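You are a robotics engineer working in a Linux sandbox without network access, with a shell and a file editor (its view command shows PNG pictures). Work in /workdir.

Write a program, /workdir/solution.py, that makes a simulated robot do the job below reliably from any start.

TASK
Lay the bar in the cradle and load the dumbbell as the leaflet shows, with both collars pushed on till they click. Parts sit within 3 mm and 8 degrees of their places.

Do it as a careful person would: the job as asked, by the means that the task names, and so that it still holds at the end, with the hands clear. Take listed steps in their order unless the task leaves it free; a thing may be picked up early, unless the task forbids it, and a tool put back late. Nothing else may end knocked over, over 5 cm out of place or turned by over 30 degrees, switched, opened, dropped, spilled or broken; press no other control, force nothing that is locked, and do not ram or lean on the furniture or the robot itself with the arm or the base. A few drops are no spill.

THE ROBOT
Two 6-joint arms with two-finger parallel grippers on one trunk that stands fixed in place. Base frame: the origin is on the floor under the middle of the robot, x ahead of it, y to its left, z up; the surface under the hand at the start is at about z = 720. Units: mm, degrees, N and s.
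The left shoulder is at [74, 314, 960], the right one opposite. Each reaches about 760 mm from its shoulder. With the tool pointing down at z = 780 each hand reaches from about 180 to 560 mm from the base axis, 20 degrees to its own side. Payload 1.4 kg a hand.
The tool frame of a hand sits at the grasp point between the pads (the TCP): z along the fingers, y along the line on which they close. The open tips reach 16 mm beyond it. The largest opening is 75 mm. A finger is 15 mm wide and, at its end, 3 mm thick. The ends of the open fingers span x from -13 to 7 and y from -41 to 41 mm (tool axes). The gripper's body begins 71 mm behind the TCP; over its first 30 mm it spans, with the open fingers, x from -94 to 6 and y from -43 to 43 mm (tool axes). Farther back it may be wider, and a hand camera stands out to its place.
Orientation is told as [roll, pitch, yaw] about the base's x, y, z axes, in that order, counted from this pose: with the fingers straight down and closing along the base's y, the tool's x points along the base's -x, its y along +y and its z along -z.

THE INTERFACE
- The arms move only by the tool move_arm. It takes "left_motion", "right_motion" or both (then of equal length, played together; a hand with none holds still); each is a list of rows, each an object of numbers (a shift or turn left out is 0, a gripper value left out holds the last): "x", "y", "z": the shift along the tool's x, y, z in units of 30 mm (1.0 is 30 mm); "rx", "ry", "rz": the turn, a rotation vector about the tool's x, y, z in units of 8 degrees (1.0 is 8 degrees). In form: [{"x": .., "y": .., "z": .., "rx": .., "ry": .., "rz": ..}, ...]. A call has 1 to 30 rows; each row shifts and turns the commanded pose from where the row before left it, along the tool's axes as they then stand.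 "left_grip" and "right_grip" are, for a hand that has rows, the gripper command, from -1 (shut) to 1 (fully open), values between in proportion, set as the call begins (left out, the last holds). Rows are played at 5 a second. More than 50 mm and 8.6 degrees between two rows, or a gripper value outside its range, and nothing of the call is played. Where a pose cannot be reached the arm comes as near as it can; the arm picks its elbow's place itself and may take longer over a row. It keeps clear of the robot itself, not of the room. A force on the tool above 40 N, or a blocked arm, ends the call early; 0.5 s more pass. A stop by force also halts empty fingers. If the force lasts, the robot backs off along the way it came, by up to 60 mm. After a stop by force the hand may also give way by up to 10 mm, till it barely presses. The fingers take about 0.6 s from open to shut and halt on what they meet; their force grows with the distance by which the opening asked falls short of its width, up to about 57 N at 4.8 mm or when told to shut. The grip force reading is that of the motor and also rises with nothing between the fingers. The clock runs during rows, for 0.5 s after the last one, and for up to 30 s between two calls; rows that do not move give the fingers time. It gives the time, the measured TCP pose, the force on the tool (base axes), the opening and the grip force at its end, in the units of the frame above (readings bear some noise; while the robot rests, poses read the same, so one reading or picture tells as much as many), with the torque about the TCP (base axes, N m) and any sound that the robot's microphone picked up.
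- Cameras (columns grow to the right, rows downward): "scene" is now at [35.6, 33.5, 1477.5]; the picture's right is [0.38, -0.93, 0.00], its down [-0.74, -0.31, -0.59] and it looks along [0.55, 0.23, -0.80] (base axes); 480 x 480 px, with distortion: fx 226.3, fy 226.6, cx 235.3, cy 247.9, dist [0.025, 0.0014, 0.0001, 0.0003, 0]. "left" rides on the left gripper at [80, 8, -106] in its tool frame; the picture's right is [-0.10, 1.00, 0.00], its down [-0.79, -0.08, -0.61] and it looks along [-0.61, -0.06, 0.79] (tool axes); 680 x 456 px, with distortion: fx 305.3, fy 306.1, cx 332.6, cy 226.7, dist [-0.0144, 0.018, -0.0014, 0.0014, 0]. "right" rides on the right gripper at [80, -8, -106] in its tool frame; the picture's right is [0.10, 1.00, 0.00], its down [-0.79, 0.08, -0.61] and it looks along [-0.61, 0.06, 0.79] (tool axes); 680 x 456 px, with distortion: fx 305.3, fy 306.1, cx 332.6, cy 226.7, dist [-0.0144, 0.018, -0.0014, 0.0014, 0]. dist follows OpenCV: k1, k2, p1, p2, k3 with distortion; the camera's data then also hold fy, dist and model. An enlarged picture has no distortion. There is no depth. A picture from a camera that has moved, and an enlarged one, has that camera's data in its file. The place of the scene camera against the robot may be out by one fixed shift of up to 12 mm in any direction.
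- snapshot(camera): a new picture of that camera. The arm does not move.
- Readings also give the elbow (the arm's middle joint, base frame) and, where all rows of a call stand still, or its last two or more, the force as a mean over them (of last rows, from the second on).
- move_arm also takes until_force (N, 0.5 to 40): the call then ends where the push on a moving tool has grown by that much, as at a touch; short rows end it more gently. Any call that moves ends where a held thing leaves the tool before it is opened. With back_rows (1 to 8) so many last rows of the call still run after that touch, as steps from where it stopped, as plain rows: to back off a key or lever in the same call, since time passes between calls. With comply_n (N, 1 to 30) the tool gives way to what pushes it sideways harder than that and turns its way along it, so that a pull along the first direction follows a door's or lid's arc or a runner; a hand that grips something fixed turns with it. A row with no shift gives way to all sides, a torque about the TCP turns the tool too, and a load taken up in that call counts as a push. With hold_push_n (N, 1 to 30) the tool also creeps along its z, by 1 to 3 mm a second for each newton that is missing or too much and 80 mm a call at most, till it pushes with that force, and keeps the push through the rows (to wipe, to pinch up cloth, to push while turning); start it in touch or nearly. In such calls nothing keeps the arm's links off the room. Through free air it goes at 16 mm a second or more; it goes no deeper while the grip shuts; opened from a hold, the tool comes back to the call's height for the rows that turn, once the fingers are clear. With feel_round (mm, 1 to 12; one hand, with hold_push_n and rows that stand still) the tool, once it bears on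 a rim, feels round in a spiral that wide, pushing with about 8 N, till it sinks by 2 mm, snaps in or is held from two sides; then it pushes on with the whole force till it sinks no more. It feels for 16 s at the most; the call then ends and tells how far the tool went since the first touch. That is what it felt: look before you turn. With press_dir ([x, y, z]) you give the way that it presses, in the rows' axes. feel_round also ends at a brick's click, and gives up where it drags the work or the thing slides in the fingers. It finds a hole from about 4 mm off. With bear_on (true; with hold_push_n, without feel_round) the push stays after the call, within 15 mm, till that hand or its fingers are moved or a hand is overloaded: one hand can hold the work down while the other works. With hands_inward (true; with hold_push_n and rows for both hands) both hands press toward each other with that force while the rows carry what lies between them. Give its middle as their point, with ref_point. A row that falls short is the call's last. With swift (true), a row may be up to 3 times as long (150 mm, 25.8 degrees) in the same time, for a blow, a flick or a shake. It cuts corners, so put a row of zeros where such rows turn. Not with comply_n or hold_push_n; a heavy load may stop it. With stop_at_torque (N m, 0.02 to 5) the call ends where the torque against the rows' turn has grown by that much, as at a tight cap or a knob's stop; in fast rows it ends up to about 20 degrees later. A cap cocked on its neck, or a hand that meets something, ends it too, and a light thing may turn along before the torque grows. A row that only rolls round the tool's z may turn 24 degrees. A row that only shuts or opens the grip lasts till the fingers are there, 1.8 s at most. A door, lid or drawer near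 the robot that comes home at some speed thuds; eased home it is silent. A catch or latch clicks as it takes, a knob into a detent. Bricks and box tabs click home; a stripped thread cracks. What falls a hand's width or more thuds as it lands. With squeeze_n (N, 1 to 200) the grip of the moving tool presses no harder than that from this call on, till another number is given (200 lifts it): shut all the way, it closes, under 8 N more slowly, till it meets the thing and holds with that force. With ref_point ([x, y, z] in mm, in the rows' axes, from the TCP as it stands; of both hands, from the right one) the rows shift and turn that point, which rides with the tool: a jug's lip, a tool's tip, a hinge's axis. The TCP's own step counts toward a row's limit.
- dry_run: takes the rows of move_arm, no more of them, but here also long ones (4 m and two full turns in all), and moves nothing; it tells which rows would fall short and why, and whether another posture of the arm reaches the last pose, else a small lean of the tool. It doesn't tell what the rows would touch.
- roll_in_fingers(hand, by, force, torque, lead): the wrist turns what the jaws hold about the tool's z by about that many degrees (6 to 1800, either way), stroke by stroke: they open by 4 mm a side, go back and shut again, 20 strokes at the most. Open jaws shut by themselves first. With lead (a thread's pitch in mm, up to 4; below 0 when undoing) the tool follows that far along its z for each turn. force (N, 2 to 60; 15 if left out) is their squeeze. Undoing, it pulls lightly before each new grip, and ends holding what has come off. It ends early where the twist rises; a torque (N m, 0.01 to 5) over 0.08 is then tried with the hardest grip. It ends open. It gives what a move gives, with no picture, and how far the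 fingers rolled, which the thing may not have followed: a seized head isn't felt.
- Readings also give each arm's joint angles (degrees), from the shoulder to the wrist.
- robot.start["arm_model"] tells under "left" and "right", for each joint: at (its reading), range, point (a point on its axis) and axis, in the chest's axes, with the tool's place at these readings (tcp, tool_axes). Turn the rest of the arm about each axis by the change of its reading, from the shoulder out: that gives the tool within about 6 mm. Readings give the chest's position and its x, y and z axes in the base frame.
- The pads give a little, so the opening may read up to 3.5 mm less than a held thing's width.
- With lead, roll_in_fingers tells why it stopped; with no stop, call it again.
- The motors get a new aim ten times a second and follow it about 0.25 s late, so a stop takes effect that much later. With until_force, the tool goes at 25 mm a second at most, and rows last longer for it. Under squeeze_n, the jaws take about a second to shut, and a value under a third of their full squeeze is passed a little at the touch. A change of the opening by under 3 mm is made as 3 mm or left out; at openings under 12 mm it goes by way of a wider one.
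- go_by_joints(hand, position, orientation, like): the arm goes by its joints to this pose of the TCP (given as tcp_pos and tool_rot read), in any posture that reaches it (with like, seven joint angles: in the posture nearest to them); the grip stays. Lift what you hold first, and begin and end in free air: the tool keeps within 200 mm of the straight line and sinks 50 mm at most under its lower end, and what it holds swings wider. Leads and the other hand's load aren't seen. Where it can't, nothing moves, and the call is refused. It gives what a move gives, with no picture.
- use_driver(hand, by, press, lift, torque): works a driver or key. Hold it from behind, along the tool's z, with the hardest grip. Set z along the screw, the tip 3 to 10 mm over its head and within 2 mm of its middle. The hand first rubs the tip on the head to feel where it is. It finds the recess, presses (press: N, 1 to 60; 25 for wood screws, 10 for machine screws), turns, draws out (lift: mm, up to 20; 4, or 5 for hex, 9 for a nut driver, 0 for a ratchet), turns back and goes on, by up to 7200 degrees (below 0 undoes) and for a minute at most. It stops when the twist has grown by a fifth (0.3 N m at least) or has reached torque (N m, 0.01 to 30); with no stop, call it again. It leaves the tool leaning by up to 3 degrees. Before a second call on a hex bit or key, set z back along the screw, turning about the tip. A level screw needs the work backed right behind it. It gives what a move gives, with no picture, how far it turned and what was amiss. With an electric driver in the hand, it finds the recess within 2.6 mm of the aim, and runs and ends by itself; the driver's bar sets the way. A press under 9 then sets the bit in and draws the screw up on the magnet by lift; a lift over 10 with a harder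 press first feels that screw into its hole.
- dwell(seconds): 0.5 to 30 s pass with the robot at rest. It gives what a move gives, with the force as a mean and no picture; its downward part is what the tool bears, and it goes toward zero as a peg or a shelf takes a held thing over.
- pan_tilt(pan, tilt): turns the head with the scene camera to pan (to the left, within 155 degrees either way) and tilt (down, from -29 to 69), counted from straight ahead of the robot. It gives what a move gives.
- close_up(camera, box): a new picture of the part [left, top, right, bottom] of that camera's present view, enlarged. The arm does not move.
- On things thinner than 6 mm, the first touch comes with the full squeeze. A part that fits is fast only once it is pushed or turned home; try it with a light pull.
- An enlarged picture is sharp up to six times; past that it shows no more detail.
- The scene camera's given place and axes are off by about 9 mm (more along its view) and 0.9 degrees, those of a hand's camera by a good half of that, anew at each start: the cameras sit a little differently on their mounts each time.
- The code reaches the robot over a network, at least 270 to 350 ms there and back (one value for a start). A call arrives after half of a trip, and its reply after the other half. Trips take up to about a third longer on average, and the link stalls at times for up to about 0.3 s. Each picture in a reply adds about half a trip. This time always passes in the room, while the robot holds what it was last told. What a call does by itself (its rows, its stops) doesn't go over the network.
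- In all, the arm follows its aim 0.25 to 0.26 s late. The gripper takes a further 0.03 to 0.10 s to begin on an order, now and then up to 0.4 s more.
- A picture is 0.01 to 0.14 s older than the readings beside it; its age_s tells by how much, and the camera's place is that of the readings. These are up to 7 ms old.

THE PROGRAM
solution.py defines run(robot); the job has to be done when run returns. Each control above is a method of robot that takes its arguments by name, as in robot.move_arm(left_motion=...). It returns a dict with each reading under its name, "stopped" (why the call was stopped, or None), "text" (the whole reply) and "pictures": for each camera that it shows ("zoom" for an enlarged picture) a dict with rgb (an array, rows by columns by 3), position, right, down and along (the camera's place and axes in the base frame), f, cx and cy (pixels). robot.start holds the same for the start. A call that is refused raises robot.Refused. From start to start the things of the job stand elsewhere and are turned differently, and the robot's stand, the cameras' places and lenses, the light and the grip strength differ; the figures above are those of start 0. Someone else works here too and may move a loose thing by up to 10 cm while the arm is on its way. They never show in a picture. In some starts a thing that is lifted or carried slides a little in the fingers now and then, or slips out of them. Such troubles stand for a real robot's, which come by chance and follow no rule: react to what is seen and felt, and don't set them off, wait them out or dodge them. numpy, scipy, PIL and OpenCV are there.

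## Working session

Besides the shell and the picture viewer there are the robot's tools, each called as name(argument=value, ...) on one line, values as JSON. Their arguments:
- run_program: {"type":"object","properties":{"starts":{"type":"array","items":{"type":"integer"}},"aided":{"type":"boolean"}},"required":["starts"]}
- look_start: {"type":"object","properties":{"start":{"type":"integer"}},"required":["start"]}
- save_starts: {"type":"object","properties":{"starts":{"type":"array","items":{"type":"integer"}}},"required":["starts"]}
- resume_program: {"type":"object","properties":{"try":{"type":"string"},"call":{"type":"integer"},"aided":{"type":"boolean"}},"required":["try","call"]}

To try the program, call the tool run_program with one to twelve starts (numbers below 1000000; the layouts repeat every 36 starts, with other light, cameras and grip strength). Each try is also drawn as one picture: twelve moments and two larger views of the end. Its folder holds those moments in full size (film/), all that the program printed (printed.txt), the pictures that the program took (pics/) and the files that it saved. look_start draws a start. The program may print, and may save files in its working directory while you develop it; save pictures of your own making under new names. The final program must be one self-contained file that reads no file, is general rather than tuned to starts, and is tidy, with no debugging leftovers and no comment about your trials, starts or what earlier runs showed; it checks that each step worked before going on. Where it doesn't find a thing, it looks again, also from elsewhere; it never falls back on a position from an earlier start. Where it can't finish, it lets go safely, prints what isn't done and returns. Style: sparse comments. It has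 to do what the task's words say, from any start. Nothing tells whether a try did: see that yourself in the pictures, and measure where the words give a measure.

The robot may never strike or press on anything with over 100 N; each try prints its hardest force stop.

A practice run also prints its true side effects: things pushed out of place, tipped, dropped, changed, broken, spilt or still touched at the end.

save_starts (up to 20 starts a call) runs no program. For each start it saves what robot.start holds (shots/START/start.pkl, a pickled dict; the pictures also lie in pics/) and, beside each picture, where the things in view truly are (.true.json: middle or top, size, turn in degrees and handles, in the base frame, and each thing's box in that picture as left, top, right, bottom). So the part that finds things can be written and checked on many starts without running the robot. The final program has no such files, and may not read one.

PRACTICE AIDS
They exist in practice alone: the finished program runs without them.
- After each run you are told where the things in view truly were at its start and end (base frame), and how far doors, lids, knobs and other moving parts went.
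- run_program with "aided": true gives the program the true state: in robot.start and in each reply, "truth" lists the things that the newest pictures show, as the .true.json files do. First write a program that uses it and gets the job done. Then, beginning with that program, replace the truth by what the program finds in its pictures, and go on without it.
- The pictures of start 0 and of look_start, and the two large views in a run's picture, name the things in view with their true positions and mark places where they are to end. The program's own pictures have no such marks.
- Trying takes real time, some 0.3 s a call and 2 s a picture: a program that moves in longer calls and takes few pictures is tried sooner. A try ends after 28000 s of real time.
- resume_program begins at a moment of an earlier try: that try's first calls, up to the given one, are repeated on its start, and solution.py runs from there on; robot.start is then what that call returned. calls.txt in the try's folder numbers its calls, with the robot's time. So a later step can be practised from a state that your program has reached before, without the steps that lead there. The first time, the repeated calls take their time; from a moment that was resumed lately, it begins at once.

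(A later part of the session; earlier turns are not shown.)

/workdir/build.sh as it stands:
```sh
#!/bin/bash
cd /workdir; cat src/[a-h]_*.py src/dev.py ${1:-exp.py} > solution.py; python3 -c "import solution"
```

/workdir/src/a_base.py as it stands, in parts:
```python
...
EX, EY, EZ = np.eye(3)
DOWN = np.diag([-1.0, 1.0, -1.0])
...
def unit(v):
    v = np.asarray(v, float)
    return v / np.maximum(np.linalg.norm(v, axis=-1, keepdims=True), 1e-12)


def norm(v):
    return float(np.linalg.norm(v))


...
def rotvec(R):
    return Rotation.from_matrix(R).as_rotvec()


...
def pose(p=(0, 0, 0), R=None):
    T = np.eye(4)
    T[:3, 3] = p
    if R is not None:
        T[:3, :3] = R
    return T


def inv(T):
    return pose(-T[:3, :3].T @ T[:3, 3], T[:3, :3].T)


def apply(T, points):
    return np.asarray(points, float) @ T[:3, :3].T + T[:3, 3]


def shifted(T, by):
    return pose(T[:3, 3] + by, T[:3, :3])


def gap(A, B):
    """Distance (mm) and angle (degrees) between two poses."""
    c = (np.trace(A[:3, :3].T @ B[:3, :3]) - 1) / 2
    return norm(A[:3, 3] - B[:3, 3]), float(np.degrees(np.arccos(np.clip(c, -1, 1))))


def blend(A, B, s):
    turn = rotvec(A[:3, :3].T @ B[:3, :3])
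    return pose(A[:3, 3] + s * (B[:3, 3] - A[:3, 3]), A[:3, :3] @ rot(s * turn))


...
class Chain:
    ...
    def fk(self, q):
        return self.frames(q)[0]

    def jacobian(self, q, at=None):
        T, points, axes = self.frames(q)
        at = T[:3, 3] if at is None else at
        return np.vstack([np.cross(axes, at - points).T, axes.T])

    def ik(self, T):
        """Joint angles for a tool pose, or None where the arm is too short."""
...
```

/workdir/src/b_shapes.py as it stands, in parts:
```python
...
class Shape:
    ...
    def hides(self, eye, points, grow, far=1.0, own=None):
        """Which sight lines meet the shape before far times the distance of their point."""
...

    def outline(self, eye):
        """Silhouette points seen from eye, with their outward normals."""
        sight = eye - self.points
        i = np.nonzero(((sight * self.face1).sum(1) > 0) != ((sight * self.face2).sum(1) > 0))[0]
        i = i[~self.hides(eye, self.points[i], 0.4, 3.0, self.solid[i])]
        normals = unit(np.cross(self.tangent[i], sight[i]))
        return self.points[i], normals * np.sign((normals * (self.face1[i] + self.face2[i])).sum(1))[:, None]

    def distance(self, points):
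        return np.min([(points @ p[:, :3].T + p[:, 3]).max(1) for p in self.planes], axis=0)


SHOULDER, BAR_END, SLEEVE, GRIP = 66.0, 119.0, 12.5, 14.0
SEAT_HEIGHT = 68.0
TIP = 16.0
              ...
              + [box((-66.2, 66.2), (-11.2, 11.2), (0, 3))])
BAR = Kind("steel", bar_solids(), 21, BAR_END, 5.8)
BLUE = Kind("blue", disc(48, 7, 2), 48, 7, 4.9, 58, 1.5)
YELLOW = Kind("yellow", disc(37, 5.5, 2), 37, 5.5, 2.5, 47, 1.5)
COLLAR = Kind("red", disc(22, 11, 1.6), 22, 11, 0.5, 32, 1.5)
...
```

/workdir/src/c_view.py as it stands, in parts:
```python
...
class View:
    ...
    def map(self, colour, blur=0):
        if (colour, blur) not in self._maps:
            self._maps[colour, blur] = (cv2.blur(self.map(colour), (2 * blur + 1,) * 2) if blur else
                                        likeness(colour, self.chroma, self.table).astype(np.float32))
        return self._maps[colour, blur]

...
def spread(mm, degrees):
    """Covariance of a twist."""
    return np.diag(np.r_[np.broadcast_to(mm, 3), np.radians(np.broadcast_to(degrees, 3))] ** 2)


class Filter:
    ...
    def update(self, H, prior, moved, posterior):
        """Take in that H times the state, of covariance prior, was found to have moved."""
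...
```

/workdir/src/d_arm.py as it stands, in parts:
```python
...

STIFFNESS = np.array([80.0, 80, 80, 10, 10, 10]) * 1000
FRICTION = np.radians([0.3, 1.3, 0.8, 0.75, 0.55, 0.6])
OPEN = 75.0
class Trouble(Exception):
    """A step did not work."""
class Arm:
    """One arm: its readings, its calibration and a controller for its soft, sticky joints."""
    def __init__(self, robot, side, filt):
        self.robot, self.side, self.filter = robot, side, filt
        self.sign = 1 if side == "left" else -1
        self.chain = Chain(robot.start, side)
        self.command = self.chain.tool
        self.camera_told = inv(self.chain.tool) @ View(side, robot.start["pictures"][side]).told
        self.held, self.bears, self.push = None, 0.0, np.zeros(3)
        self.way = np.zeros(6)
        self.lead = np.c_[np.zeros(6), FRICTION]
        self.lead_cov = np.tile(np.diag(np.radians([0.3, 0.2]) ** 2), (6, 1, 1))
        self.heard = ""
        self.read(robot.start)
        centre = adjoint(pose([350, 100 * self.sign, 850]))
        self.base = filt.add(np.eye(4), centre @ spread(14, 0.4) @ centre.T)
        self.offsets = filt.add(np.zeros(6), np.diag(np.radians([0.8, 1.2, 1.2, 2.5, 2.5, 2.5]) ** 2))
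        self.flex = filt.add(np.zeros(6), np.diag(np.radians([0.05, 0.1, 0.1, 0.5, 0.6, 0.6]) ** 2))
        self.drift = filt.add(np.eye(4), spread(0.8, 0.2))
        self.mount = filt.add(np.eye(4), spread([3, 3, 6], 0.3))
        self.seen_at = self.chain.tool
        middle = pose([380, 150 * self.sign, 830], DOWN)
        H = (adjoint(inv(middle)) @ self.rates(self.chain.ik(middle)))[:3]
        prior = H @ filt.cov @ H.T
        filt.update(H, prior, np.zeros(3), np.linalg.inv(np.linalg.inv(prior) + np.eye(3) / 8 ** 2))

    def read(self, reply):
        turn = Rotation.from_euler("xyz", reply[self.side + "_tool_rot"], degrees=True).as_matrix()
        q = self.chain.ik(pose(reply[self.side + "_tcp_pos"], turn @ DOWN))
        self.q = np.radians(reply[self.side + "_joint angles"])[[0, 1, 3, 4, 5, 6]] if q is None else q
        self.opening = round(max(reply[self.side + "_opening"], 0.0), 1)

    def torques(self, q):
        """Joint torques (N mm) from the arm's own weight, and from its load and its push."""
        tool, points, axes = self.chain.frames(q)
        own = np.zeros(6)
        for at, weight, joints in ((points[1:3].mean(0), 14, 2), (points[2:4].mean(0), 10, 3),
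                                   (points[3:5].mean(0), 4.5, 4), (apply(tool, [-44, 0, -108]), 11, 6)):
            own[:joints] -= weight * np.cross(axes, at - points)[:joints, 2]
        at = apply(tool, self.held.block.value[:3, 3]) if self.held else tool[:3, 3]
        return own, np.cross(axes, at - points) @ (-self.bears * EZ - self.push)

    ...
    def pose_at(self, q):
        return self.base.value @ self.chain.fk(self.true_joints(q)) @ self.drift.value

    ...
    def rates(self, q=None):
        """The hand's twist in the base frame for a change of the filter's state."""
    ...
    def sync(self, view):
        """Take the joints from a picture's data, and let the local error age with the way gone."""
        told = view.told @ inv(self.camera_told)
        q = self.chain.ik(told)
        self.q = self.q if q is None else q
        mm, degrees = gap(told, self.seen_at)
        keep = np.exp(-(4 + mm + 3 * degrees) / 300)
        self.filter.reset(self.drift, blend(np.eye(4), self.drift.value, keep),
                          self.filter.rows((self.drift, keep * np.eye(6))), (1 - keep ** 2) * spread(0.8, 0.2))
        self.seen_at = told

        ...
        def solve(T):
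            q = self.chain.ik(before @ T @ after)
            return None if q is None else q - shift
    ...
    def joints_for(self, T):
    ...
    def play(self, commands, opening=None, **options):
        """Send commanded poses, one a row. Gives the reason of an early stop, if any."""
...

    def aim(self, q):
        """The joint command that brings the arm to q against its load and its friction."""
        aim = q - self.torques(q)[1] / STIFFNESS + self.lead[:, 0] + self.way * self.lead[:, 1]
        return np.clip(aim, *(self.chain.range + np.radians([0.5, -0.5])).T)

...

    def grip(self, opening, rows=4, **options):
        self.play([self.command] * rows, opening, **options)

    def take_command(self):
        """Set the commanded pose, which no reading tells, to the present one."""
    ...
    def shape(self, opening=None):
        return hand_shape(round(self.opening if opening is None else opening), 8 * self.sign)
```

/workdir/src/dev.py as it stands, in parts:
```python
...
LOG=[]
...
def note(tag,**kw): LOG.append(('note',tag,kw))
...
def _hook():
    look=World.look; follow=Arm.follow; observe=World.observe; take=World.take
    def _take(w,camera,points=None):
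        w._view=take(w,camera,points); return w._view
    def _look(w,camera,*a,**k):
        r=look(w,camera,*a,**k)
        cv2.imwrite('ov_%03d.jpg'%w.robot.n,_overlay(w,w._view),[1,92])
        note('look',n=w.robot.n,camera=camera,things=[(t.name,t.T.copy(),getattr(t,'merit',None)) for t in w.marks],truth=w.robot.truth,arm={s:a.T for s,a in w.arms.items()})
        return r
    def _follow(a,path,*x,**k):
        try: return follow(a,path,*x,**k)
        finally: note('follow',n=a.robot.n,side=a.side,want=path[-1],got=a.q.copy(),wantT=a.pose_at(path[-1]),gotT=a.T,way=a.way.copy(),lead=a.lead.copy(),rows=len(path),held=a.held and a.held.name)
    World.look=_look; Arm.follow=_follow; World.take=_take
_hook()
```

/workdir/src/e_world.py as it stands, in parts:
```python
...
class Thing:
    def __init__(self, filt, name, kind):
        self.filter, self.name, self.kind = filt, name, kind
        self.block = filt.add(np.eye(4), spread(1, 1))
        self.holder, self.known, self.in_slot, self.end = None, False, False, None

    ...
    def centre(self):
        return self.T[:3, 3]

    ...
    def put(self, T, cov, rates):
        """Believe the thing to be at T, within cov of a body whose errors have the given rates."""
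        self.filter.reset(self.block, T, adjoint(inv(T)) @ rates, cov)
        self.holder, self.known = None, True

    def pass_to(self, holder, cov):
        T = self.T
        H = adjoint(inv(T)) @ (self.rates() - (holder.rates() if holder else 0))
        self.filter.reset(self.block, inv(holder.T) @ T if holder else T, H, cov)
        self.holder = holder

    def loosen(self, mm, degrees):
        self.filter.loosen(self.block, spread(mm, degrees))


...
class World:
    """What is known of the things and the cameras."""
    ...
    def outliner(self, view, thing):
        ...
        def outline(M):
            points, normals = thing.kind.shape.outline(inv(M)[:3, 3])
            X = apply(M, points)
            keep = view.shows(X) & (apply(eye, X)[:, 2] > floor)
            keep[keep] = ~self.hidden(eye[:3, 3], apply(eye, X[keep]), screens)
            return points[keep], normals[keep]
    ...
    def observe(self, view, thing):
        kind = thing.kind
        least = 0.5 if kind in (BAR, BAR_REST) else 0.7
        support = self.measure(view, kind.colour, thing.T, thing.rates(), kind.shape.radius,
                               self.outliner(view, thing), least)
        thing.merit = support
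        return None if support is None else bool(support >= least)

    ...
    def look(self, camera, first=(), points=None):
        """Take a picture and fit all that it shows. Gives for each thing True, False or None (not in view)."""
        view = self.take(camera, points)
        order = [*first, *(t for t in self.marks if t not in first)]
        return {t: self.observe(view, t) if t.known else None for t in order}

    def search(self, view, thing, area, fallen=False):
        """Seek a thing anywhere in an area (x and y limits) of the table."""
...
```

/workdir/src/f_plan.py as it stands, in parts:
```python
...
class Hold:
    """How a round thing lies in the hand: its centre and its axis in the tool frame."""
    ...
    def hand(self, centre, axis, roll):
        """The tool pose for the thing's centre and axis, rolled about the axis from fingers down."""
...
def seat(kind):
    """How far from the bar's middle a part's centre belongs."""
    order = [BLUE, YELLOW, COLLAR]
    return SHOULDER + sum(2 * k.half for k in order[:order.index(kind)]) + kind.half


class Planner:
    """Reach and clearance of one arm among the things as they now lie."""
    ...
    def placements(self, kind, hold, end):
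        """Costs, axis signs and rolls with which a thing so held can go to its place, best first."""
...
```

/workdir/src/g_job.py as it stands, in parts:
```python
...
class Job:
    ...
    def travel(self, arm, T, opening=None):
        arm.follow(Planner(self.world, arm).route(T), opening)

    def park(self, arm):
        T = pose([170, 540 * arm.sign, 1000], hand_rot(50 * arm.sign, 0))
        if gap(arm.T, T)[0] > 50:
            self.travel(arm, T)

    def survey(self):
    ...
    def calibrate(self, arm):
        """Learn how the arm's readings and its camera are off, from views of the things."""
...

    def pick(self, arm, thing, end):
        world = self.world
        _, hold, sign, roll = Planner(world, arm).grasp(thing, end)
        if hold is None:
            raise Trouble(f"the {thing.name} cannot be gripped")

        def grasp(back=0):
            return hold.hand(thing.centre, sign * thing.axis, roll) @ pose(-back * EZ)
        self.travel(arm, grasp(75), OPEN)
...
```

View /workdir/tmp/m.png

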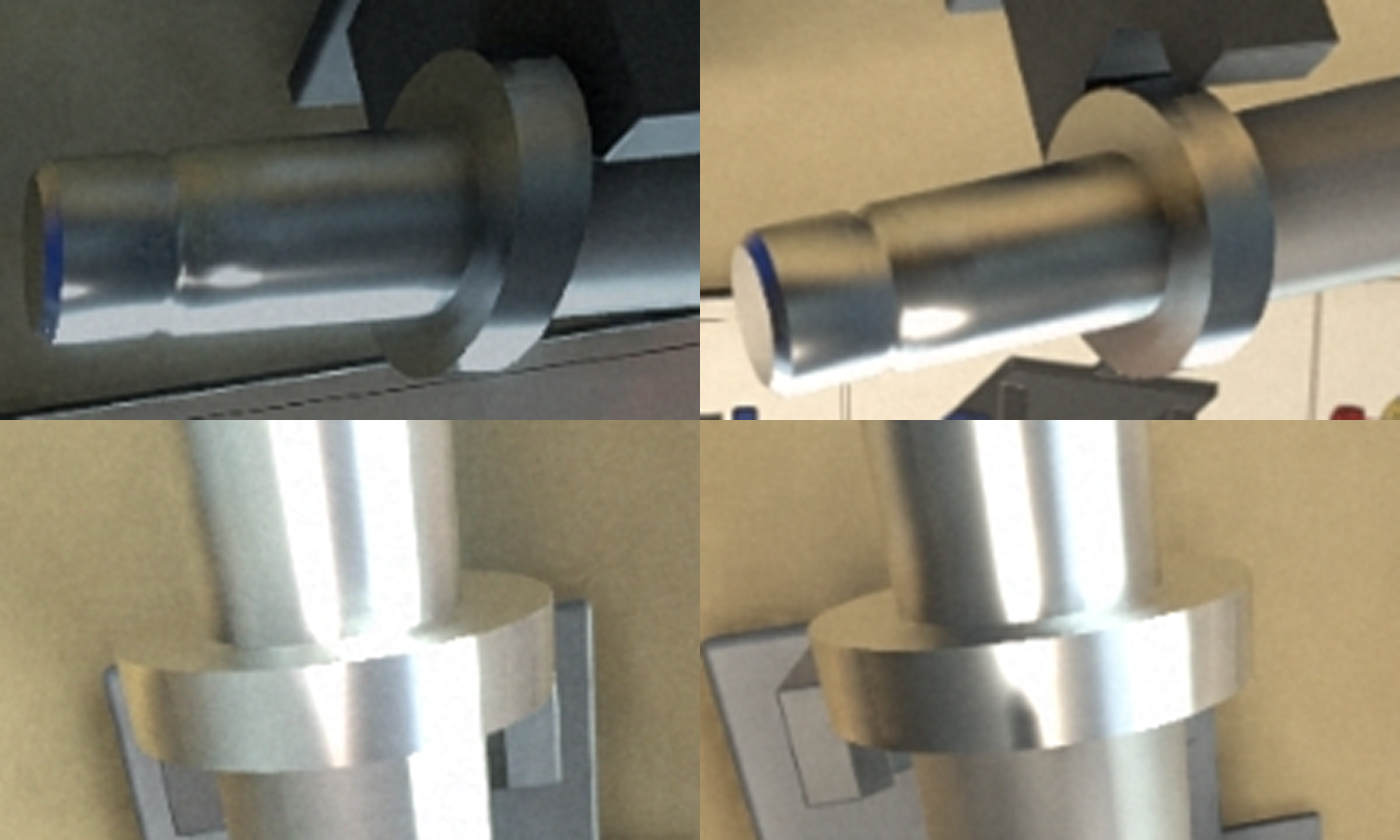

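```bash
cd /workdir && cp -r src src_v1 && python3 - <<'EOF'
import re
def sub(f,a,b,cnt=1):
    s=open(f).read(); assert a in s,(f,a); open(f,'w').write(s.replace(a,b,cnt))
def between(f,a,b,new):
    s=open(f).read(); i=s.index(a); j=s.index(b,i); open(f,'w').write(s[:i]+new+s[j:])
f='src/b_shapes.py'
between(f,'    def outline(self, eye):','    def distance','''    def outline(self, eye, creases=False):
        """Silhouette points seen from eye, with their outward normals; on request all sharp edges too."""
        sight = eye - self.points
        first, second = ((sight * face).sum(1) > 0 for face in (self.face1, self.face2))
        sharp = creases & first & ((self.face1 * self.face2).sum(1) < 0.5)
        i = np.nonzero((first != second) | sharp)[0]
        i = i[~self.hides(eye, self.points[i], 0.4, 1.0 if creases else 3.0, self.solid[i])]
        normals = unit(np.cross(self.tangent[i], sight[i]))
        return self.points[i], normals * np.sign((normals * (self.face1[i] + self.face2[i])).sum(1))[:, None]

''')
sub(f,'BAR_END, 5.8)','BAR_END, 5.3)')
sub('src/e_world.py','thing.kind.shape.outline(inv(M)[:3, 3])','thing.kind.shape.outline(inv(M)[:3, 3], thing.kind is BAR and thing.known)')
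f='src/d_arm.py'
between(f,'STIFFNESS =','OPEN =','''STIFFNESS = np.array([80.0, 80, 80, 10, 8, 10]) * 1000
FRICTION = np.radians([0.38, 0.35, 0.35, 0.55, 0.6, 0.55])
FRICTION_PER_TORQUE = np.radians([0.09, 0.09, 0.08, 0.4, 0.4, 0.4]) / 1000
ROCKING = np.radians([0.06, 0.1, 0.1, 0.12, 0.1, 0.1])
''')
sub(f,'''        self.lead = np.c_[np.zeros(6), FRICTION]
        self.lead_cov = np.tile(np.diag(np.radians([0.3, 0.2]) ** 2), (6, 1, 1))''','''        self.lead = np.c_[np.zeros(6), FRICTION, np.ones(6)]
        self.lead_cov = np.tile(np.diag(np.square([0.005, 0.0025, 0.25])), (6, 1, 1))''')
between(f,'    def read(self, reply):','    def torques','''    def read(self, reply):
        """Joint angles from both the rounded joint readings and the rounded tool pose."""
        q = np.radians(reply[self.side + "_joint angles"])[[0, 1, 3, 4, 5, 6]]
        T = self.chain.fk(q)
        turn = Rotation.from_euler("xyz", reply[self.side + "_tool_rot"], degrees=True).as_matrix() @ DOWN
        miss = np.r_[reply[self.side + "_tcp_pos"] - T[:3, 3], rotvec(turn @ T[:3, :3].T)]
        J = self.chain.jacobian(q)
        self.q = q + J.T @ np.linalg.solve(J @ J.T + np.diag(np.repeat([160, 1.1], 3) ** 2), miss)
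        self.opening = round(max(reply[self.side + "_opening"], 0.0), 1)

''')
between(f,'    def aim(self, q):','    def grip','''    def aim(self, q, way):
        """The joint command that brings the arm to q, going the given way, against its load and its friction."""
        own, load = self.torques(q)
        sag, friction, give = self.lead.T
        aim = q + sag + way * (friction + FRICTION_PER_TORQUE * abs(own + load)) - give * load / STIFFNESS
        return np.clip(aim, *(self.chain.range + np.radians([0.5, -0.5])).T)

    def learn(self, wanted, joints, travelled):
        """Correct the joints' sag, friction and give from where a move in free air has ended."""
        terms = np.c_[np.ones(6), self.way, -self.torques(wanted)[1] / STIFFNESS]
        for j in joints:
            cov, h = self.lead_cov[j], terms[j]
            cov += np.diag(np.square([0.004, 0.0012, 0.1])) * min(1, 0.06 + travelled)
            gain = cov @ h / (h @ cov @ h + np.radians(0.14) ** 2)
            self.lead[j] += gain * np.clip(wanted[j] - self.q[j], -0.02, 0.02)
            cov -= np.outer(gain, h @ cov)

    def send(self, aims, opening=None):
        stopped = self.play(map(self.chain.fk, aims), opening)
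        if stopped:
            raise Trouble(f"the {self.side} arm {stopped}")

    def follow(self, path, opening=None, free=True):
        """Move through joint angles, one set a row."""
        start, at, aims = self.q, self.q.copy(), []
        for q in path:
            moves = abs(q - at) > np.radians(0.1)
            self.way, at = np.where(moves, np.sign(q - at), self.way), np.where(moves, q, at)
            aims.append(self.aim(at, self.way))
        last = self.chain.ik(self.command)
        aims = np.array([aims[0] if last is None else last] * 2 + aims + aims[-1:] * 3)
        self.send(0.35 * aims[2:] + 0.45 * aims[1:-1] + 0.2 * aims[:-2], opening)
        if free:
            run = self.way * (at - np.vstack([start, *path])[-8:])
            self.learn(at, np.nonzero(run.max(0) > np.radians(0.5))[0], abs(at - start).max())

    def rock(self, path, free=True):
        """Creep through joint angles while the command rocks across the friction, then let the rocking die down."""
        J = self.chain.jacobian(self.q)[:3] * ROCKING
        way = np.array(min(itertools.product((1, -1), repeat=6), key=lambda signs: norm(J @ signs)))
        aims = []
        for q, excess in [(q, 1.5) for q in path[:-1]] + [(path[-1], excess) for excess in (3, 2, 1, 0, -1, -2)]:
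            way = -way
            aims += [self.aim(q + way * excess * ROCKING, way)] * 2
        self.way = np.zeros(6)
        self.send(aims + [self.aim(path[-1], self.way)])
        if free:
            self.learn(path[-1], range(6), 0)

    def line(self, T, step=20.0):
        """Joint angles along the straight way to a pose."""
        start = self.T
        mm, degrees = gap(start, T)
        n = int(max(mm / step, degrees / min(6, step / 2))) + 1
        return [self.joints_for(blend(start, T, (k + 1) / n)) for k in range(n)]

    def slide(self, T, step=20.0, **options):
        self.follow(self.line(T, step), **options)

    def miss(self, T):
        """How far the held thing, or else the fingertips, are from where a tool pose would have them."""
        at = self.held.block.value if self.held else pose(TIP / 2 * EZ)
        mm, degrees = gap(self.T @ at, T @ at)
        return np.hypot(mm, 0.4 * degrees)

    def settle(self, T, within=0.8, tries=3):
        for _ in range(tries):
            if self.miss(T) > within:
                self.rock([self.joints_for(T)])

''')
sub(f,'''        q = self.chain.ik(told)
        self.q = self.q if q is None else q
''','')
sub(f,'"""Take the joints from a picture\'s data, and let the local error age with the way gone."""','"""Let the local error age with the way gone since the last picture."""')

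f='src/g_job.py'
s=open(f).read(); s=s[:s.index('    def pick(')]+'''    def sight(self, arm, thing, mm=1.5):
        """Whether the hand's camera finds a thing at or near its believed place."""
        world = self.world
        thing.loosen(mm, [mm, 0, mm])
        if world.bar.end is not None:
            world.bar.loosen([0.4, 0.4, 0], [0, 0, 0.3])
        found = world.look(arm.side, [thing])[thing]
        for mm in (4, 9):
            if found is False:
                thing.loosen(mm, [mm, 0, mm])
                found = world.observe(world.whole[arm.side], thing)
        return bool(found)

    def find(self, arm, thing):
        world = self.world
        if self.sight(arm, thing):
            return True
        view, area = world.whole[arm.side], [(c - 125, c + 125) for c in thing.centre[:2]]
        if world.search(view, thing, area) and world.observe(view, thing):
            return False
        thing.known = False
        raise Trouble(f"the {thing.name} is not where it was")

    def watch(self, arm):
        if not self.sight(arm, arm.held):
            raise Trouble(f"the {arm.held.name} is not seen in the hand")

    def pick(self, arm, thing, end):
        world = self.world

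        def grasp(back=0):
            return hold.hand(thing.centre, sign * thing.axis, roll) @ pose(-back * EZ)
        for back in (75, 45, 45):
            _, hold, sign, roll = Planner(world, arm).grasp(thing, end)
            if hold is None:
                raise Trouble(f"the {thing.name} cannot be gripped")
            self.travel(arm, grasp(back), OPEN)
            if self.find(arm, thing) and back == 45:
                break
        arm.slide(grasp(32), 6, opening=hold.width + 14)
        arm.settle(grasp(32), 2.0)
        arm.slide(grasp(), 6)
        self.sight(arm, thing, 0.5)
        arm.settle(grasp(), 1.0)
        arm.grip(0)
        print(thing.name, "opening", arm.opening)
        if abs(arm.opening + 1 - hold.width) > 3.5:
            raise Trouble(f"the fingers missed the {thing.name}")
        thing.pass_to(arm, spread(1, [2, 0, 2]))
        thing.hold, thing.in_slot = hold, False
        arm.held, arm.bears = thing, thing.kind.weight
        for other in world.things:
            if other.in_slot:
                other.loosen([1, 1, 0], [0, 0, 0.7])
        arm.slide(shifted(arm.T, 45 * EZ), 6)
        self.watch(arm)

    # ---- putting things in place

    def frame(self):
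        """The pose of the bar in its seat."""
        world = self.world
        return world.cradle.T @ pose(SEAT_HEIGHT * EZ) if world.bar.end is None else world.bar.T

    def offset(self, thing):
        return apply(inv(self.frame()), thing.centre)

    def carrier(self, arm, end):
        """Gives the tool pose that has the held thing at a place, told from the seated bar's middle."""
        thing = arm.held
        ways = Planner(self.world, arm).placements(thing.kind, thing.hold, end)
        if not ways:
            raise Trouble(f"the {arm.side} arm cannot bring the {thing.name} to its place")
        _, sign, roll = ways[0]

        def at(x=0.0, y=0.0, z=0.0):
            held, frame = thing.block.value, self.frame()
            now = Hold(held[:3, 3], held[:3, 1] * np.sign(held[:3, 1] @ thing.hold.along))
            return now.hand(apply(frame, [x, y * (end or 1), z]), sign * frame[:3, 1], roll)
        return at

    def line_up(self, arm, at, *place):
        """Look and correct till the held thing is at a place."""
        self.watch(arm)
        for _ in range(3):
            arm.settle(at(*place), 0.7)
            self.watch(arm)
            if arm.miss(at(*place)) < 1.1:
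                break

    def release(self, arm):
        thing = arm.held
        arm.push, arm.bears, arm.way = np.zeros(3), 0, np.zeros(6)
        arm.follow([arm.q], free=False)
        thing.pass_to(None, spread(0.5, [1, 0, 1]))
        arm.held = None
        arm.grip(thing.hold.width + (5 if thing.kind is YELLOW else 9))
        arm.slide(arm.T @ pose(-50 * EZ), 6)

    def lay_bar(self, arm):
        world, bar = self.world, self.world.bar
        at = self.carrier(arm, 0)
        self.travel(arm, at(z=50))
        self.watch(arm)
        for along in (0, 0, 1, -1, 2, -2, 0):
            arm.slide(at(0, along, 24), 5)
            self.line_up(arm, at, 0, along, 22)
            before = self.offset(bar)
            arm.rock(arm.line(at(0, along, 5), 2), free=False)
            print("peck", along, before, self.offset(bar), bar.axis)
            if self.offset(bar)[2] < 9:
                break
        else:
            raise Trouble("the bar does not go into the cradle")
        arm.bears -= 1
        arm.slide(at(z=-1), 2, free=False)
        self.watch(arm)
        self.release(arm)
        self.sight(arm, bar)
        print("bar", self.offset(bar))
        if norm(self.offset(bar)) > 4:
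            raise Trouble("the bar does not lie in the cradle")
        bar.put(self.frame(), spread([0.6, 0.6, 0.3], [0.1, 0.01, 0.6]), world.cradle.rates())
        bar.end = 0

    def thread(self, arm, end):
        world, thing = self.world, arm.held
        kind, at = thing.kind, self.carrier(arm, end)
        mouth, inward = BAR_END + kind.half, -end * world.bar.axis

        def depth():
            return end * self.offset(thing)[1]
        self.travel(arm, at(0, mouth + 8, kind.radius + 25))
        self.watch(arm)
        for x, z in ((0, 0), (0, 0), (0, 2.5), (0, -2.5), (2.5, 0), (-2.5, 0)):
            arm.slide(at(x, mouth + 7, z), 6)
            self.line_up(arm, at, x, mouth + 4, z)
            before = self.offset(thing)
            arm.rock(arm.line(at(x, mouth - 14, z), 1.8), free=False)
            felt = self.offset(thing)
            self.watch(arm)
            print(thing.name, before, felt, self.offset(thing), mouth - 14)
            if depth() < mouth - 7:
                break
        else:
            arm.slide(at(0, mouth + 7), 6)
            raise Trouble(f"the {thing.name} does not go onto the sleeve")
        goal = seat(kind) + (12 if kind is YELLOW else 0)
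        arm.heard = ""
        for force in (0.5, 2, 4, 6, 8, 11, 14, 18, 22) if kind is COLLAR else (0.5, 2, 4, 6):
            arm.push = force * inward
            arm.slide(at(0, goal), 3, free=False)
            print("   ", force, self.offset(thing), "click" in arm.heard)
            if "click" in arm.heard if kind is COLLAR else depth() < goal + 1.5:
                break
        self.watch(arm)
        print(thing.name, self.offset(thing), goal)
        self.release(arm)
        thing.end = end
        self.sight(arm, thing)
        print(thing.name, self.offset(thing))
        if kind is YELLOW:
            self.push_home(arm, thing)

    def push_home(self, arm, thing):
        """Push a part along the sleeve, with one finger on either side of it."""
        world, end = self.world, thing.end
        fork = Hold([7, 0, 8], EX, 36)
        _, sign, roll = Planner(world, arm).placements(COLLAR, fork, end)[0]

        def at(y, z=0.0):
            return fork.hand(apply(self.frame(), [0, end * y, z]), sign * world.bar.axis, roll)
        face = end * self.offset(thing)[1] + thing.kind.half
        self.travel(arm, at(face + 10, 60), fork.width)
        self.sight(arm, thing)
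        arm.slide(at(face + 8, 25), 6)
        arm.settle(at(face + 8, 25), 2)
        arm.slide(at(face + 6), 5)
        for force in (1, 3):
            arm.push = -end * force * world.bar.axis
            arm.slide(at(seat(thing.kind) + thing.kind.half), 3, free=False)
            print("   fork", apply(inv(self.frame()) @ arm.T, fork.at))
        arm.push = np.zeros(3)
        arm.slide(at(face + 6), 5, free=False)
        arm.slide(at(face + 8, 45), 6)
        self.sight(arm, thing, 8)
        print(thing.name, self.offset(thing))

    def recover(self, arm):
        thing = arm.held
        arm.push = np.zeros(3)
        if thing:
            arm.grip(0)
        if thing and arm.opening < thing.hold.width - 5:
            thing.pass_to(None, spread(5, 5))
            arm.held, arm.bears, thing.known = None, 0, False
        if not arm.held:
            arm.grip(max(arm.opening + 12, 30))
        arm.slide(shifted(arm.T, 40 * EZ), 6)

    def run(self):
        world = self.world
        for arm in (self.left, self.right):
            arm.take_command()
            self.park(arm)
        self.survey()
        for kind, end, arm in ((BAR, 0, self.left), (BLUE, -1, self.left), (BLUE, 1, self.left), (YELLOW, 1, self.left),
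                               (YELLOW, -1, self.right), (COLLAR, -1, self.right), (COLLAR, 1, self.left)):
            self.park(self.right if arm is self.left else self.left)
            self.calibrate(arm)
            loose = [t for t in world.marks if t.kind is kind and t.end is None]
            for attempt in range(3):
                try:
                    if not all(t.known for t in loose):
                        self.park(arm)
                        self.survey()
                    if not arm.held:
                        self.pick(arm, max((t for t in loose if t.known), key=lambda t: end * t.centre[1]), end)
                    self.thread(arm, end) if end else self.lay_bar(arm)
                    break
                except Trouble as trouble:
                    print(self.robot.n, trouble)
                    if kind is COLLAR and arm.held and arm.opening > 30:
                        return
                    self.recover(arm)
            else:
                return
        self.park(self.left)
'''
open(f,'w').write(s)
sub('src/e_world.py','self.holder, self.known, self.in_slot, self.end = None, False, False, None','self.holder, self.hold, self.known, self.in_slot, self.end = None, None, False, False, None')
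EOF
cat >> src/dev.py <<'EOF'
_OUT=open('out.txt','w')
def print(*a): 
    _OUT.write('%d '%sum(e[0]!='note' for e in LOG[1:])+' '.join(str(x.round(1) if isinstance(x,np.ndarray) and abs(x).max()>1.01 else x) for x in a)+'\n'); _OUT.flush()
def dump_state(w):
    ts=w.marks+[w.leaflet]
    return pickle.dumps(dict(values=[b.value for b in w.filter.blocks],cov=w.filter.cov.astype(np.float64),table=w.table,
      things=[dict({k:v for k,v in vars(t).items() if k not in('filter','kind','block','holder','hold')},holder=t.holder and t.holder.side,hold=t.hold and vars(t.hold)) for t in ts],
      arms={s:dict({k:v for k,v in vars(a).items() if isinstance(v,(np.ndarray,float,int,bool))},held=a.held and ts.index(a.held)) for s,a in w.arms.items()}))
def load_state(w,st):
    st=pickle.loads(st); ts=w.marks+[w.leaflet]
    for b,v in zip(w.filter.blocks,st['values']): b.value=v
    w.filter.cov=st['cov']; w.table=st['table']
    for t,d in zip(ts,st['things']):
        vars(t).update(d); t.holder=w.arms.get(d['holder']); t.hold=d['hold'] and Hold(**d['hold'])
    for s,d in st['arms'].items():
        vars(w.arms[s]).update(d); w.arms[s].held=d['held'] and ts[d['held']]
def _hook2():
    take=World.take
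    def _take(w,camera,points=None):
        note('state',n=w.robot.n+1,state=dump_state(w)); return take(w,camera,points)
    World.take=_take
_hook2()
EOF
sed -i "s/^_OUT=open('out.txt','w')/_OUT=None/; s/^def print(\*a): $/def print(*a):\n    global _OUT\n    _OUT=_OUT or open('out.txt','w')/" src/dev.py
python3 - <<'EOF'
s=open('/workdir/src/dev.py').read()
s=s.replace("    World.look=_look;","""    rock=Arm.rock
    def _rock(a,path,*x,**k):
        try: return rock(a,path,*x,**k)
        finally: note('follow',n=a.robot.n,side=a.side,want=path[-1],got=a.q.copy(),wantT=a.pose_at(path[-1]),gotT=a.T,way=a.way.copy(),lead=a.lead.copy(),rows=-len(path),held=a.held and a.held.name)
    Arm.rock=_rock
    World.look=_look;""")
open('/workdir/src/dev.py','w').write(s)
EOF
./build.sh
```

```text
(no output)
```

run_program(starts=[11,30,4], aided=true)

```text
start 11: the program ran to its end; ended at 790 s after 310 calls; force stops 0; side effects: none; picture: runs/015_start11/film.png
truly, at the start (base frame, mm): dumbbell bar middle [373.0, 143.0, 741.0], turned -85.0 degrees; blue weight plate middle [437.0, 362.0, 778.0], turned -6.0 degrees; yellow weight plate middle [299.0, -49.0, 767.0], turned 177.0 degrees; blue weight plate middle [430.0, 303.0, 778.0], turned -6.0 degrees; yellow weight plate middle [296.0, -109.0, 767.0], turned 177.0 degrees; red collar middle [445.0, 422.0, 752.0], turned -6.0 degrees; red collar middle [287.0, -169.0, 752.0], turned -3.0 degrees; plate rest middle [293.0, -109.0, 732.0], turned -93.0 degrees; plate rest middle [441.0, 362.0, 735.0], turned -96.0 degrees; orange wound rope middle [401.0, -350.0, 736.0], turned -92.0 degrees; bar rest middle [300.0, 90.0, 737.0], turned -90.0 degrees; white rope tray middle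 [324.0, -495.0, 745.0], turned -90.0 degrees
truly, at the end (base frame, mm): dumbbell bar middle [469.0, 91.0, 788.0], turned -90.0 degrees; blue weight plate middle [469.0, 164.0, 787.0], turned 0.0 degrees; yellow weight plate middle [469.0, 176.0, 787.0], turned 0.0 degrees; blue weight plate middle [469.0, 18.0, 787.0], turned 0.0 degrees; yellow weight plate middle [469.0, 5.0, 787.0], turned 0.0 degrees; red collar middle [445.0, 422.0, 752.0], turned -6.0 degrees; red collar middle [284.0, -142.0, 747.0], turned -50.0 degrees; plate rest middle [293.0, -109.0, 732.0], turned -93.0 degrees; orange wound rope middle [401.0, -350.0, 736.0], turned -92.0 degrees; bar rest middle [300.0, 90.0, 737.0], turned -90.0 degrees; white rope tray middle [324.0, -495.0, 745.0], turned -90.0 degrees; plate rest middle [441.0, 362.0, 735.0], turned -96.0 degrees; white rope tray middle [520.0, -495.0, 745.0], turned -90.0 degrees

start 30: the program ran to its end; ended at 598 s after 229 calls; force stops 0; side effects: none; picture: runs/015_start30/film.png
truly, at the start (base frame, mm): dumbbell bar middle [330.0, 105.0, 741.0], turned 88.0 degrees; blue weight plate middle [494.0, 340.0, 778.0], turned 23.0 degrees; yellow weight plate middle [427.0, -56.0, 767.0], turned 169.0 degrees; blue weight plate middle [517.0, 285.0, 778.0], turned 23.0 degrees; yellow weight plate middle [416.0, -114.0, 767.0], turned 169.0 degrees; red collar middle [472.0, 396.0, 752.0], turned 23.0 degrees; red collar middle [399.0, -172.0, 752.0], turned -11.0 degrees; bar rest middle [400.0, 140.0, 737.0], turned -90.0 degrees; plate rest middle [413.0, -114.0, 732.0], turned -101.0 degrees; plate rest middle [497.0, 342.0, 735.0], turned -67.0 degrees; orange wound rope middle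 [501.0, -300.0, 736.0], turned -92.0 degrees; white rope tray middle [424.0, -445.0, 745.0], turned -90.0 degrees
truly, at the end (base frame, mm): dumbbell bar middle [569.0, 141.0, 788.0], turned 90.0 degrees; blue weight plate middle [569.0, 216.0, 787.0], turned 4.0 degrees; yellow weight plate middle [531.0, 234.0, 757.0], turned 129.0 degrees; blue weight plate middle [569.0, 68.0, 787.0], turned 0.0 degrees; yellow weight plate middle [416.0, -114.0, 767.0], turned 169.0 degrees; red collar middle [471.0, 398.0, 752.0], turned 23.0 degrees; red collar middle [399.0, -172.0, 752.0], turned -11.0 degrees; bar rest middle [400.0, 140.0, 737.0], turned -90.0 degrees; plate rest middle [413.0, -114.0, 732.0], turned -101.0 degrees; plate rest middle [497.0, 343.0, 735.0], turned -67.0 degrees; orange wound rope middle [501.0, -300.0, 736.0], turned -92.0 degrees

start 4: the program ran to its end; ended at 665 s after 248 calls; force stops 0; side effects: none; picture: runs/015_start4/film.png
truly, at the start (base frame, mm): dumbbell bar middle [534.0, 206.0, 741.0], turned 103.0 degrees; blue weight plate middle [460.0, 435.0, 778.0], turned 8.0 degrees; yellow weight plate middle [520.0, 7.0, 767.0], turned -168.0 degrees; blue weight plate middle [468.0, 376.0, 778.0], turned 8.0 degrees; yellow weight plate middle [532.0, -52.0, 767.0], turned -168.0 degrees; red collar middle [453.0, 495.0, 752.0], turned 8.0 degrees; red collar middle [539.0, -111.0, 752.0], turned 12.0 degrees; plate rest middle [529.0, -52.0, 732.0], turned -78.0 degrees; plate rest middle [464.0, 436.0, 735.0], turned -82.0 degrees; orange wound rope middle [551.0, -250.0, 736.0], turned -92.0 degrees; white rope tray middle [474.0, -395.0, 745.0], turned -90.0 degrees; bar rest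 middle [450.0, 190.0, 737.0], turned -90.0 degrees
truly, at the end (base frame, mm): dumbbell bar middle [620.0, 191.0, 788.0], turned -90.0 degrees; blue weight plate middle [620.0, 264.0, 787.0], turned 0.0 degrees; yellow weight plate middle [620.0, 276.0, 787.0], turned 0.0 degrees; blue weight plate middle [619.0, 118.0, 787.0], turned 0.0 degrees; yellow weight plate middle [532.0, -51.0, 767.0], turned -168.0 degrees; red collar middle [453.0, 495.0, 752.0], turned 8.0 degrees; red collar middle [539.0, -111.0, 752.0], turned 12.0 degrees; bar rest middle [450.0, 190.0, 737.0], turned -90.0 degrees; plate rest middle [529.0, -52.0, 732.0], turned -78.0 degrees; plate rest middle [464.0, 436.0, 735.0], turned -82.0 degrees; leaflet middle [823.0, 307.0, 853.0], turned -101.0 degrees; orange wound rope middle [551.0, -250.0, 736.0], turned -92.0 degrees
```

```bash
cd /workdir; for s in 11 30 4; do echo == $s; cat runs/015_start$s/out.txt | sed 's/  */ /g; s/\[ /[/g; s/ \]/]/g; s/ plate//'; done
```

```text
== 11
22 bar opening 27.2
42 peck 0 [1. -0.5 23.2] [-1. -1.1 18.7] [-0.01 1. -0.]
49 peck 0 [-0.7 -0.2 22.] [-1.8 1.1 18.2] [-0.01 1. -0.]
60 peck 1 [-0.5 1.3 22.2] [0. 2.1 16.8] [-0.01 1. 0.]
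75 peck -1 [-1. 0.1 20.6] [-0.4 -0.6 2.7] [-0.02 1. 0.]
81 bar [-0.7 -0.4 1.5]
92 blue opening 13.9
109 blue [0.5 -130.1 -0.5] [-2.2 -122.6 0.6] [-2.8 -125.3 0.] 112.0
125 blue [-1. -127.2 -2.8] [-2. -124.1 1.1] [-3.3 -125.2 2.4] 112.0
141 blue [-0.3 -130.2 7.7] [-0.3 -114.8 4.3] [-0.1 -116.1 5.5] 112.0
142 0.5 [1.4 -74.5 4.7] False
143 blue [-1.3 -75. 4.6] 73.0
147 blue [-2.6 -76. 2.7]
158 blue opening 13.9
174 blue [0.9 130.2 -0.4] [0.2 112.7 -0.5] [0.6 111.8 -0.5] 112.0
175 0.5 [0.3 71. -0.2] False
176 blue [2.3 72.3 -0.1] 73.0
180 blue [1.7 72.6 -1.4]
191 yellow opening 10.9
210 yellow [0.8 128.9 0.2] [0.9 113.1 -0.4] [1. 113.3 -0.1] 110.5
211 0.5 [0.6 97.9 -0.5] False
212 yellow [1.1 97.7 -0.3] 97.5
216 yellow [0.7 97.6 -1.]
221 fork [-1.9 94.1 -0.2]
222 fork [-1.2 89.1 0.3]
225 yellow [-0.2 84.3 0.9]
240 yellow opening 10.9
260 yellow [-0.3 -128.6 -1.3] [0.3 -112.3 0.5] [0.1 -111. 0.4] 110.5
261 0.5 [-1.3 -97.4 -0.4] False
262 yellow [1.5 -96.5 -0.6] 97.5
266 yellow [1.3 -96.6 -1.1]
274 fork [-0.6 -93.2 0.1]
275 fork [1.3 -92. 1.5]
278 yellow [-0.1 -86.4 0.5]
290 collar opening 42.7
291 291 the right arm stopped in row 11 (right hand): the held thing left the tool; the commanded pose is now the measured one
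300 300 the collar is not where it was
308 308 the collar is not where it was
== 30
22 bar opening 27.5
37 peck 0 [-0.8 -0.1 22.6] [-0.6 -0.6 17.4] [0.01 -1. 0.]
44 peck 0 [-0.2 0.2 21.9] [-0.8 -0.4 17.4] [0.01 -1. 0.]
51 peck 1 [0.2 1.4 21.1] [-1.3 0.4 16.8] [0.01 -1. 0.]
58 peck -1 [0.3 -0.8 22.9] [-1.2 -0. 17.5] [0.01 -1. 0.]
69 peck 2 [-0.5 2. 22.2] [-1.2 2.3 16.9] [0.01 -1. -0.]
80 peck -2 [-0.2 -2.4 21.7] [-0. -2. 7.3] [0.02 -1. -0.]
86 bar [-1.2 1. 0.5]
97 blue opening 13.9
110 blue [-0.5 -129.9 -0.3] [1.2 -114.1 0.1] [0.5 -114.5 -0.4] 112.0
111 0.5 [1.5 -71.9 0.7] False
112 blue [0. -73.1 0.2] 73.0
116 blue [0.9 -73.6 -1.7]
128 blue opening 13.9
130 130 the blue is not seen in the hand
148 blue [0.6 129.8 -0.9] [1.7 112.8 0.8] [2.7 113.5 -0.6] 112.0
149 0.5 [1.8 74.1 -0.2] False
150 blue [2. 74.6 -0.2] 73.0
154 blue [2.1 74.7 -2.]
165 yellow opening 10.9
178 178 the yellow is not seen in the hand
190 190 the yellow is not seen in the hand
208 yellow [0.4 129.7 -1.4] [0. 111.1 -0.] [0.8 111.4 -0.6] 110.5
209 0.5 [-1.2 92.9 -0.4] False
210 yellow [-2.3 93.2 1.2] 97.5
214 yellow [-39.4 100.5 -31.9]
221 fork [1.1 91.4 1.5]
222 fork [1.4 89.8 4.8]
225 yellow [-41.5 101.1 -31.7]
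229 Trouble('the right arm cannot reach [453. 110. 886.]') [('run', 1401), ('calibrate', 1183), ('travel', 1156), ('route', 1108), ('joints_for', 611)]
== 4
25 bar opening 27.1
45 peck 0 [-3.4 -0. 15.9] [-1.9 -0.1 7.8] [-0.01 -1. -0.]
51 bar [-2.3 -1.1 -0.6]
60 blue opening 13.8
80 blue [-2.3 -127.4 -2.5] [-3.7 -122.6 -2.] [-4.4 -122.6 -1.2] 112.0
97 blue [-0.4 -129.4 -0.9] [-1.2 -122.7 0.2] [-1.9 -125.1 0.7] 112.0
114 blue [-2.2 -127.2 -3.2] [0.5 -120.5 2.2] [0.2 -123.1 1.1] 112.0
131 blue [-0.6 -129.9 -1.8] [1.6 -122.8 -2.4] [1.1 -124.2 -2.1] 112.0
148 blue [2.8 -129.5 2.5] [2. -114. -1.5] [1.9 -115.2 -1.7] 112.0
149 0.5 [2.1 -70.6 -0.9] False
150 blue [2.9 -72.5 -3.5] 73.0
154 blue [6.1 -73.3 -6.4]
164 blue opening 13.8
185 blue [1.4 129.4 3.3] [0.6 112.8 0.4] [-0. 114.3 3.3] 112.0
186 0.5 [0.1 73.1 2.4] False
187 blue [0.6 73.1 0.6] 73.0
191 blue [0.6 72.9 -0.7]
205 yellow opening 10.8
226 yellow [-0.7 128. -1.3] [1. 112. -0.3] [0.8 112.2 -0.2] 110.5
227 0.5 [-0.2 96.8 0.5] False
228 yellow [-0. 97.5 0.1] 97.5
232 yellow [7.4 96.1 -8.3]
240 fork [1.1 89.1 0.6]
241 fork [0.8 89.3 0.6]
244 yellow [0.5 85.9 -1.3]
248 Trouble('the right arm cannot reach [533. 156. 886.]') [('run', 1401), ('calibrate', 1183), ('travel', 1156), ('route', 1108), ('joints_for', 611)]
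```

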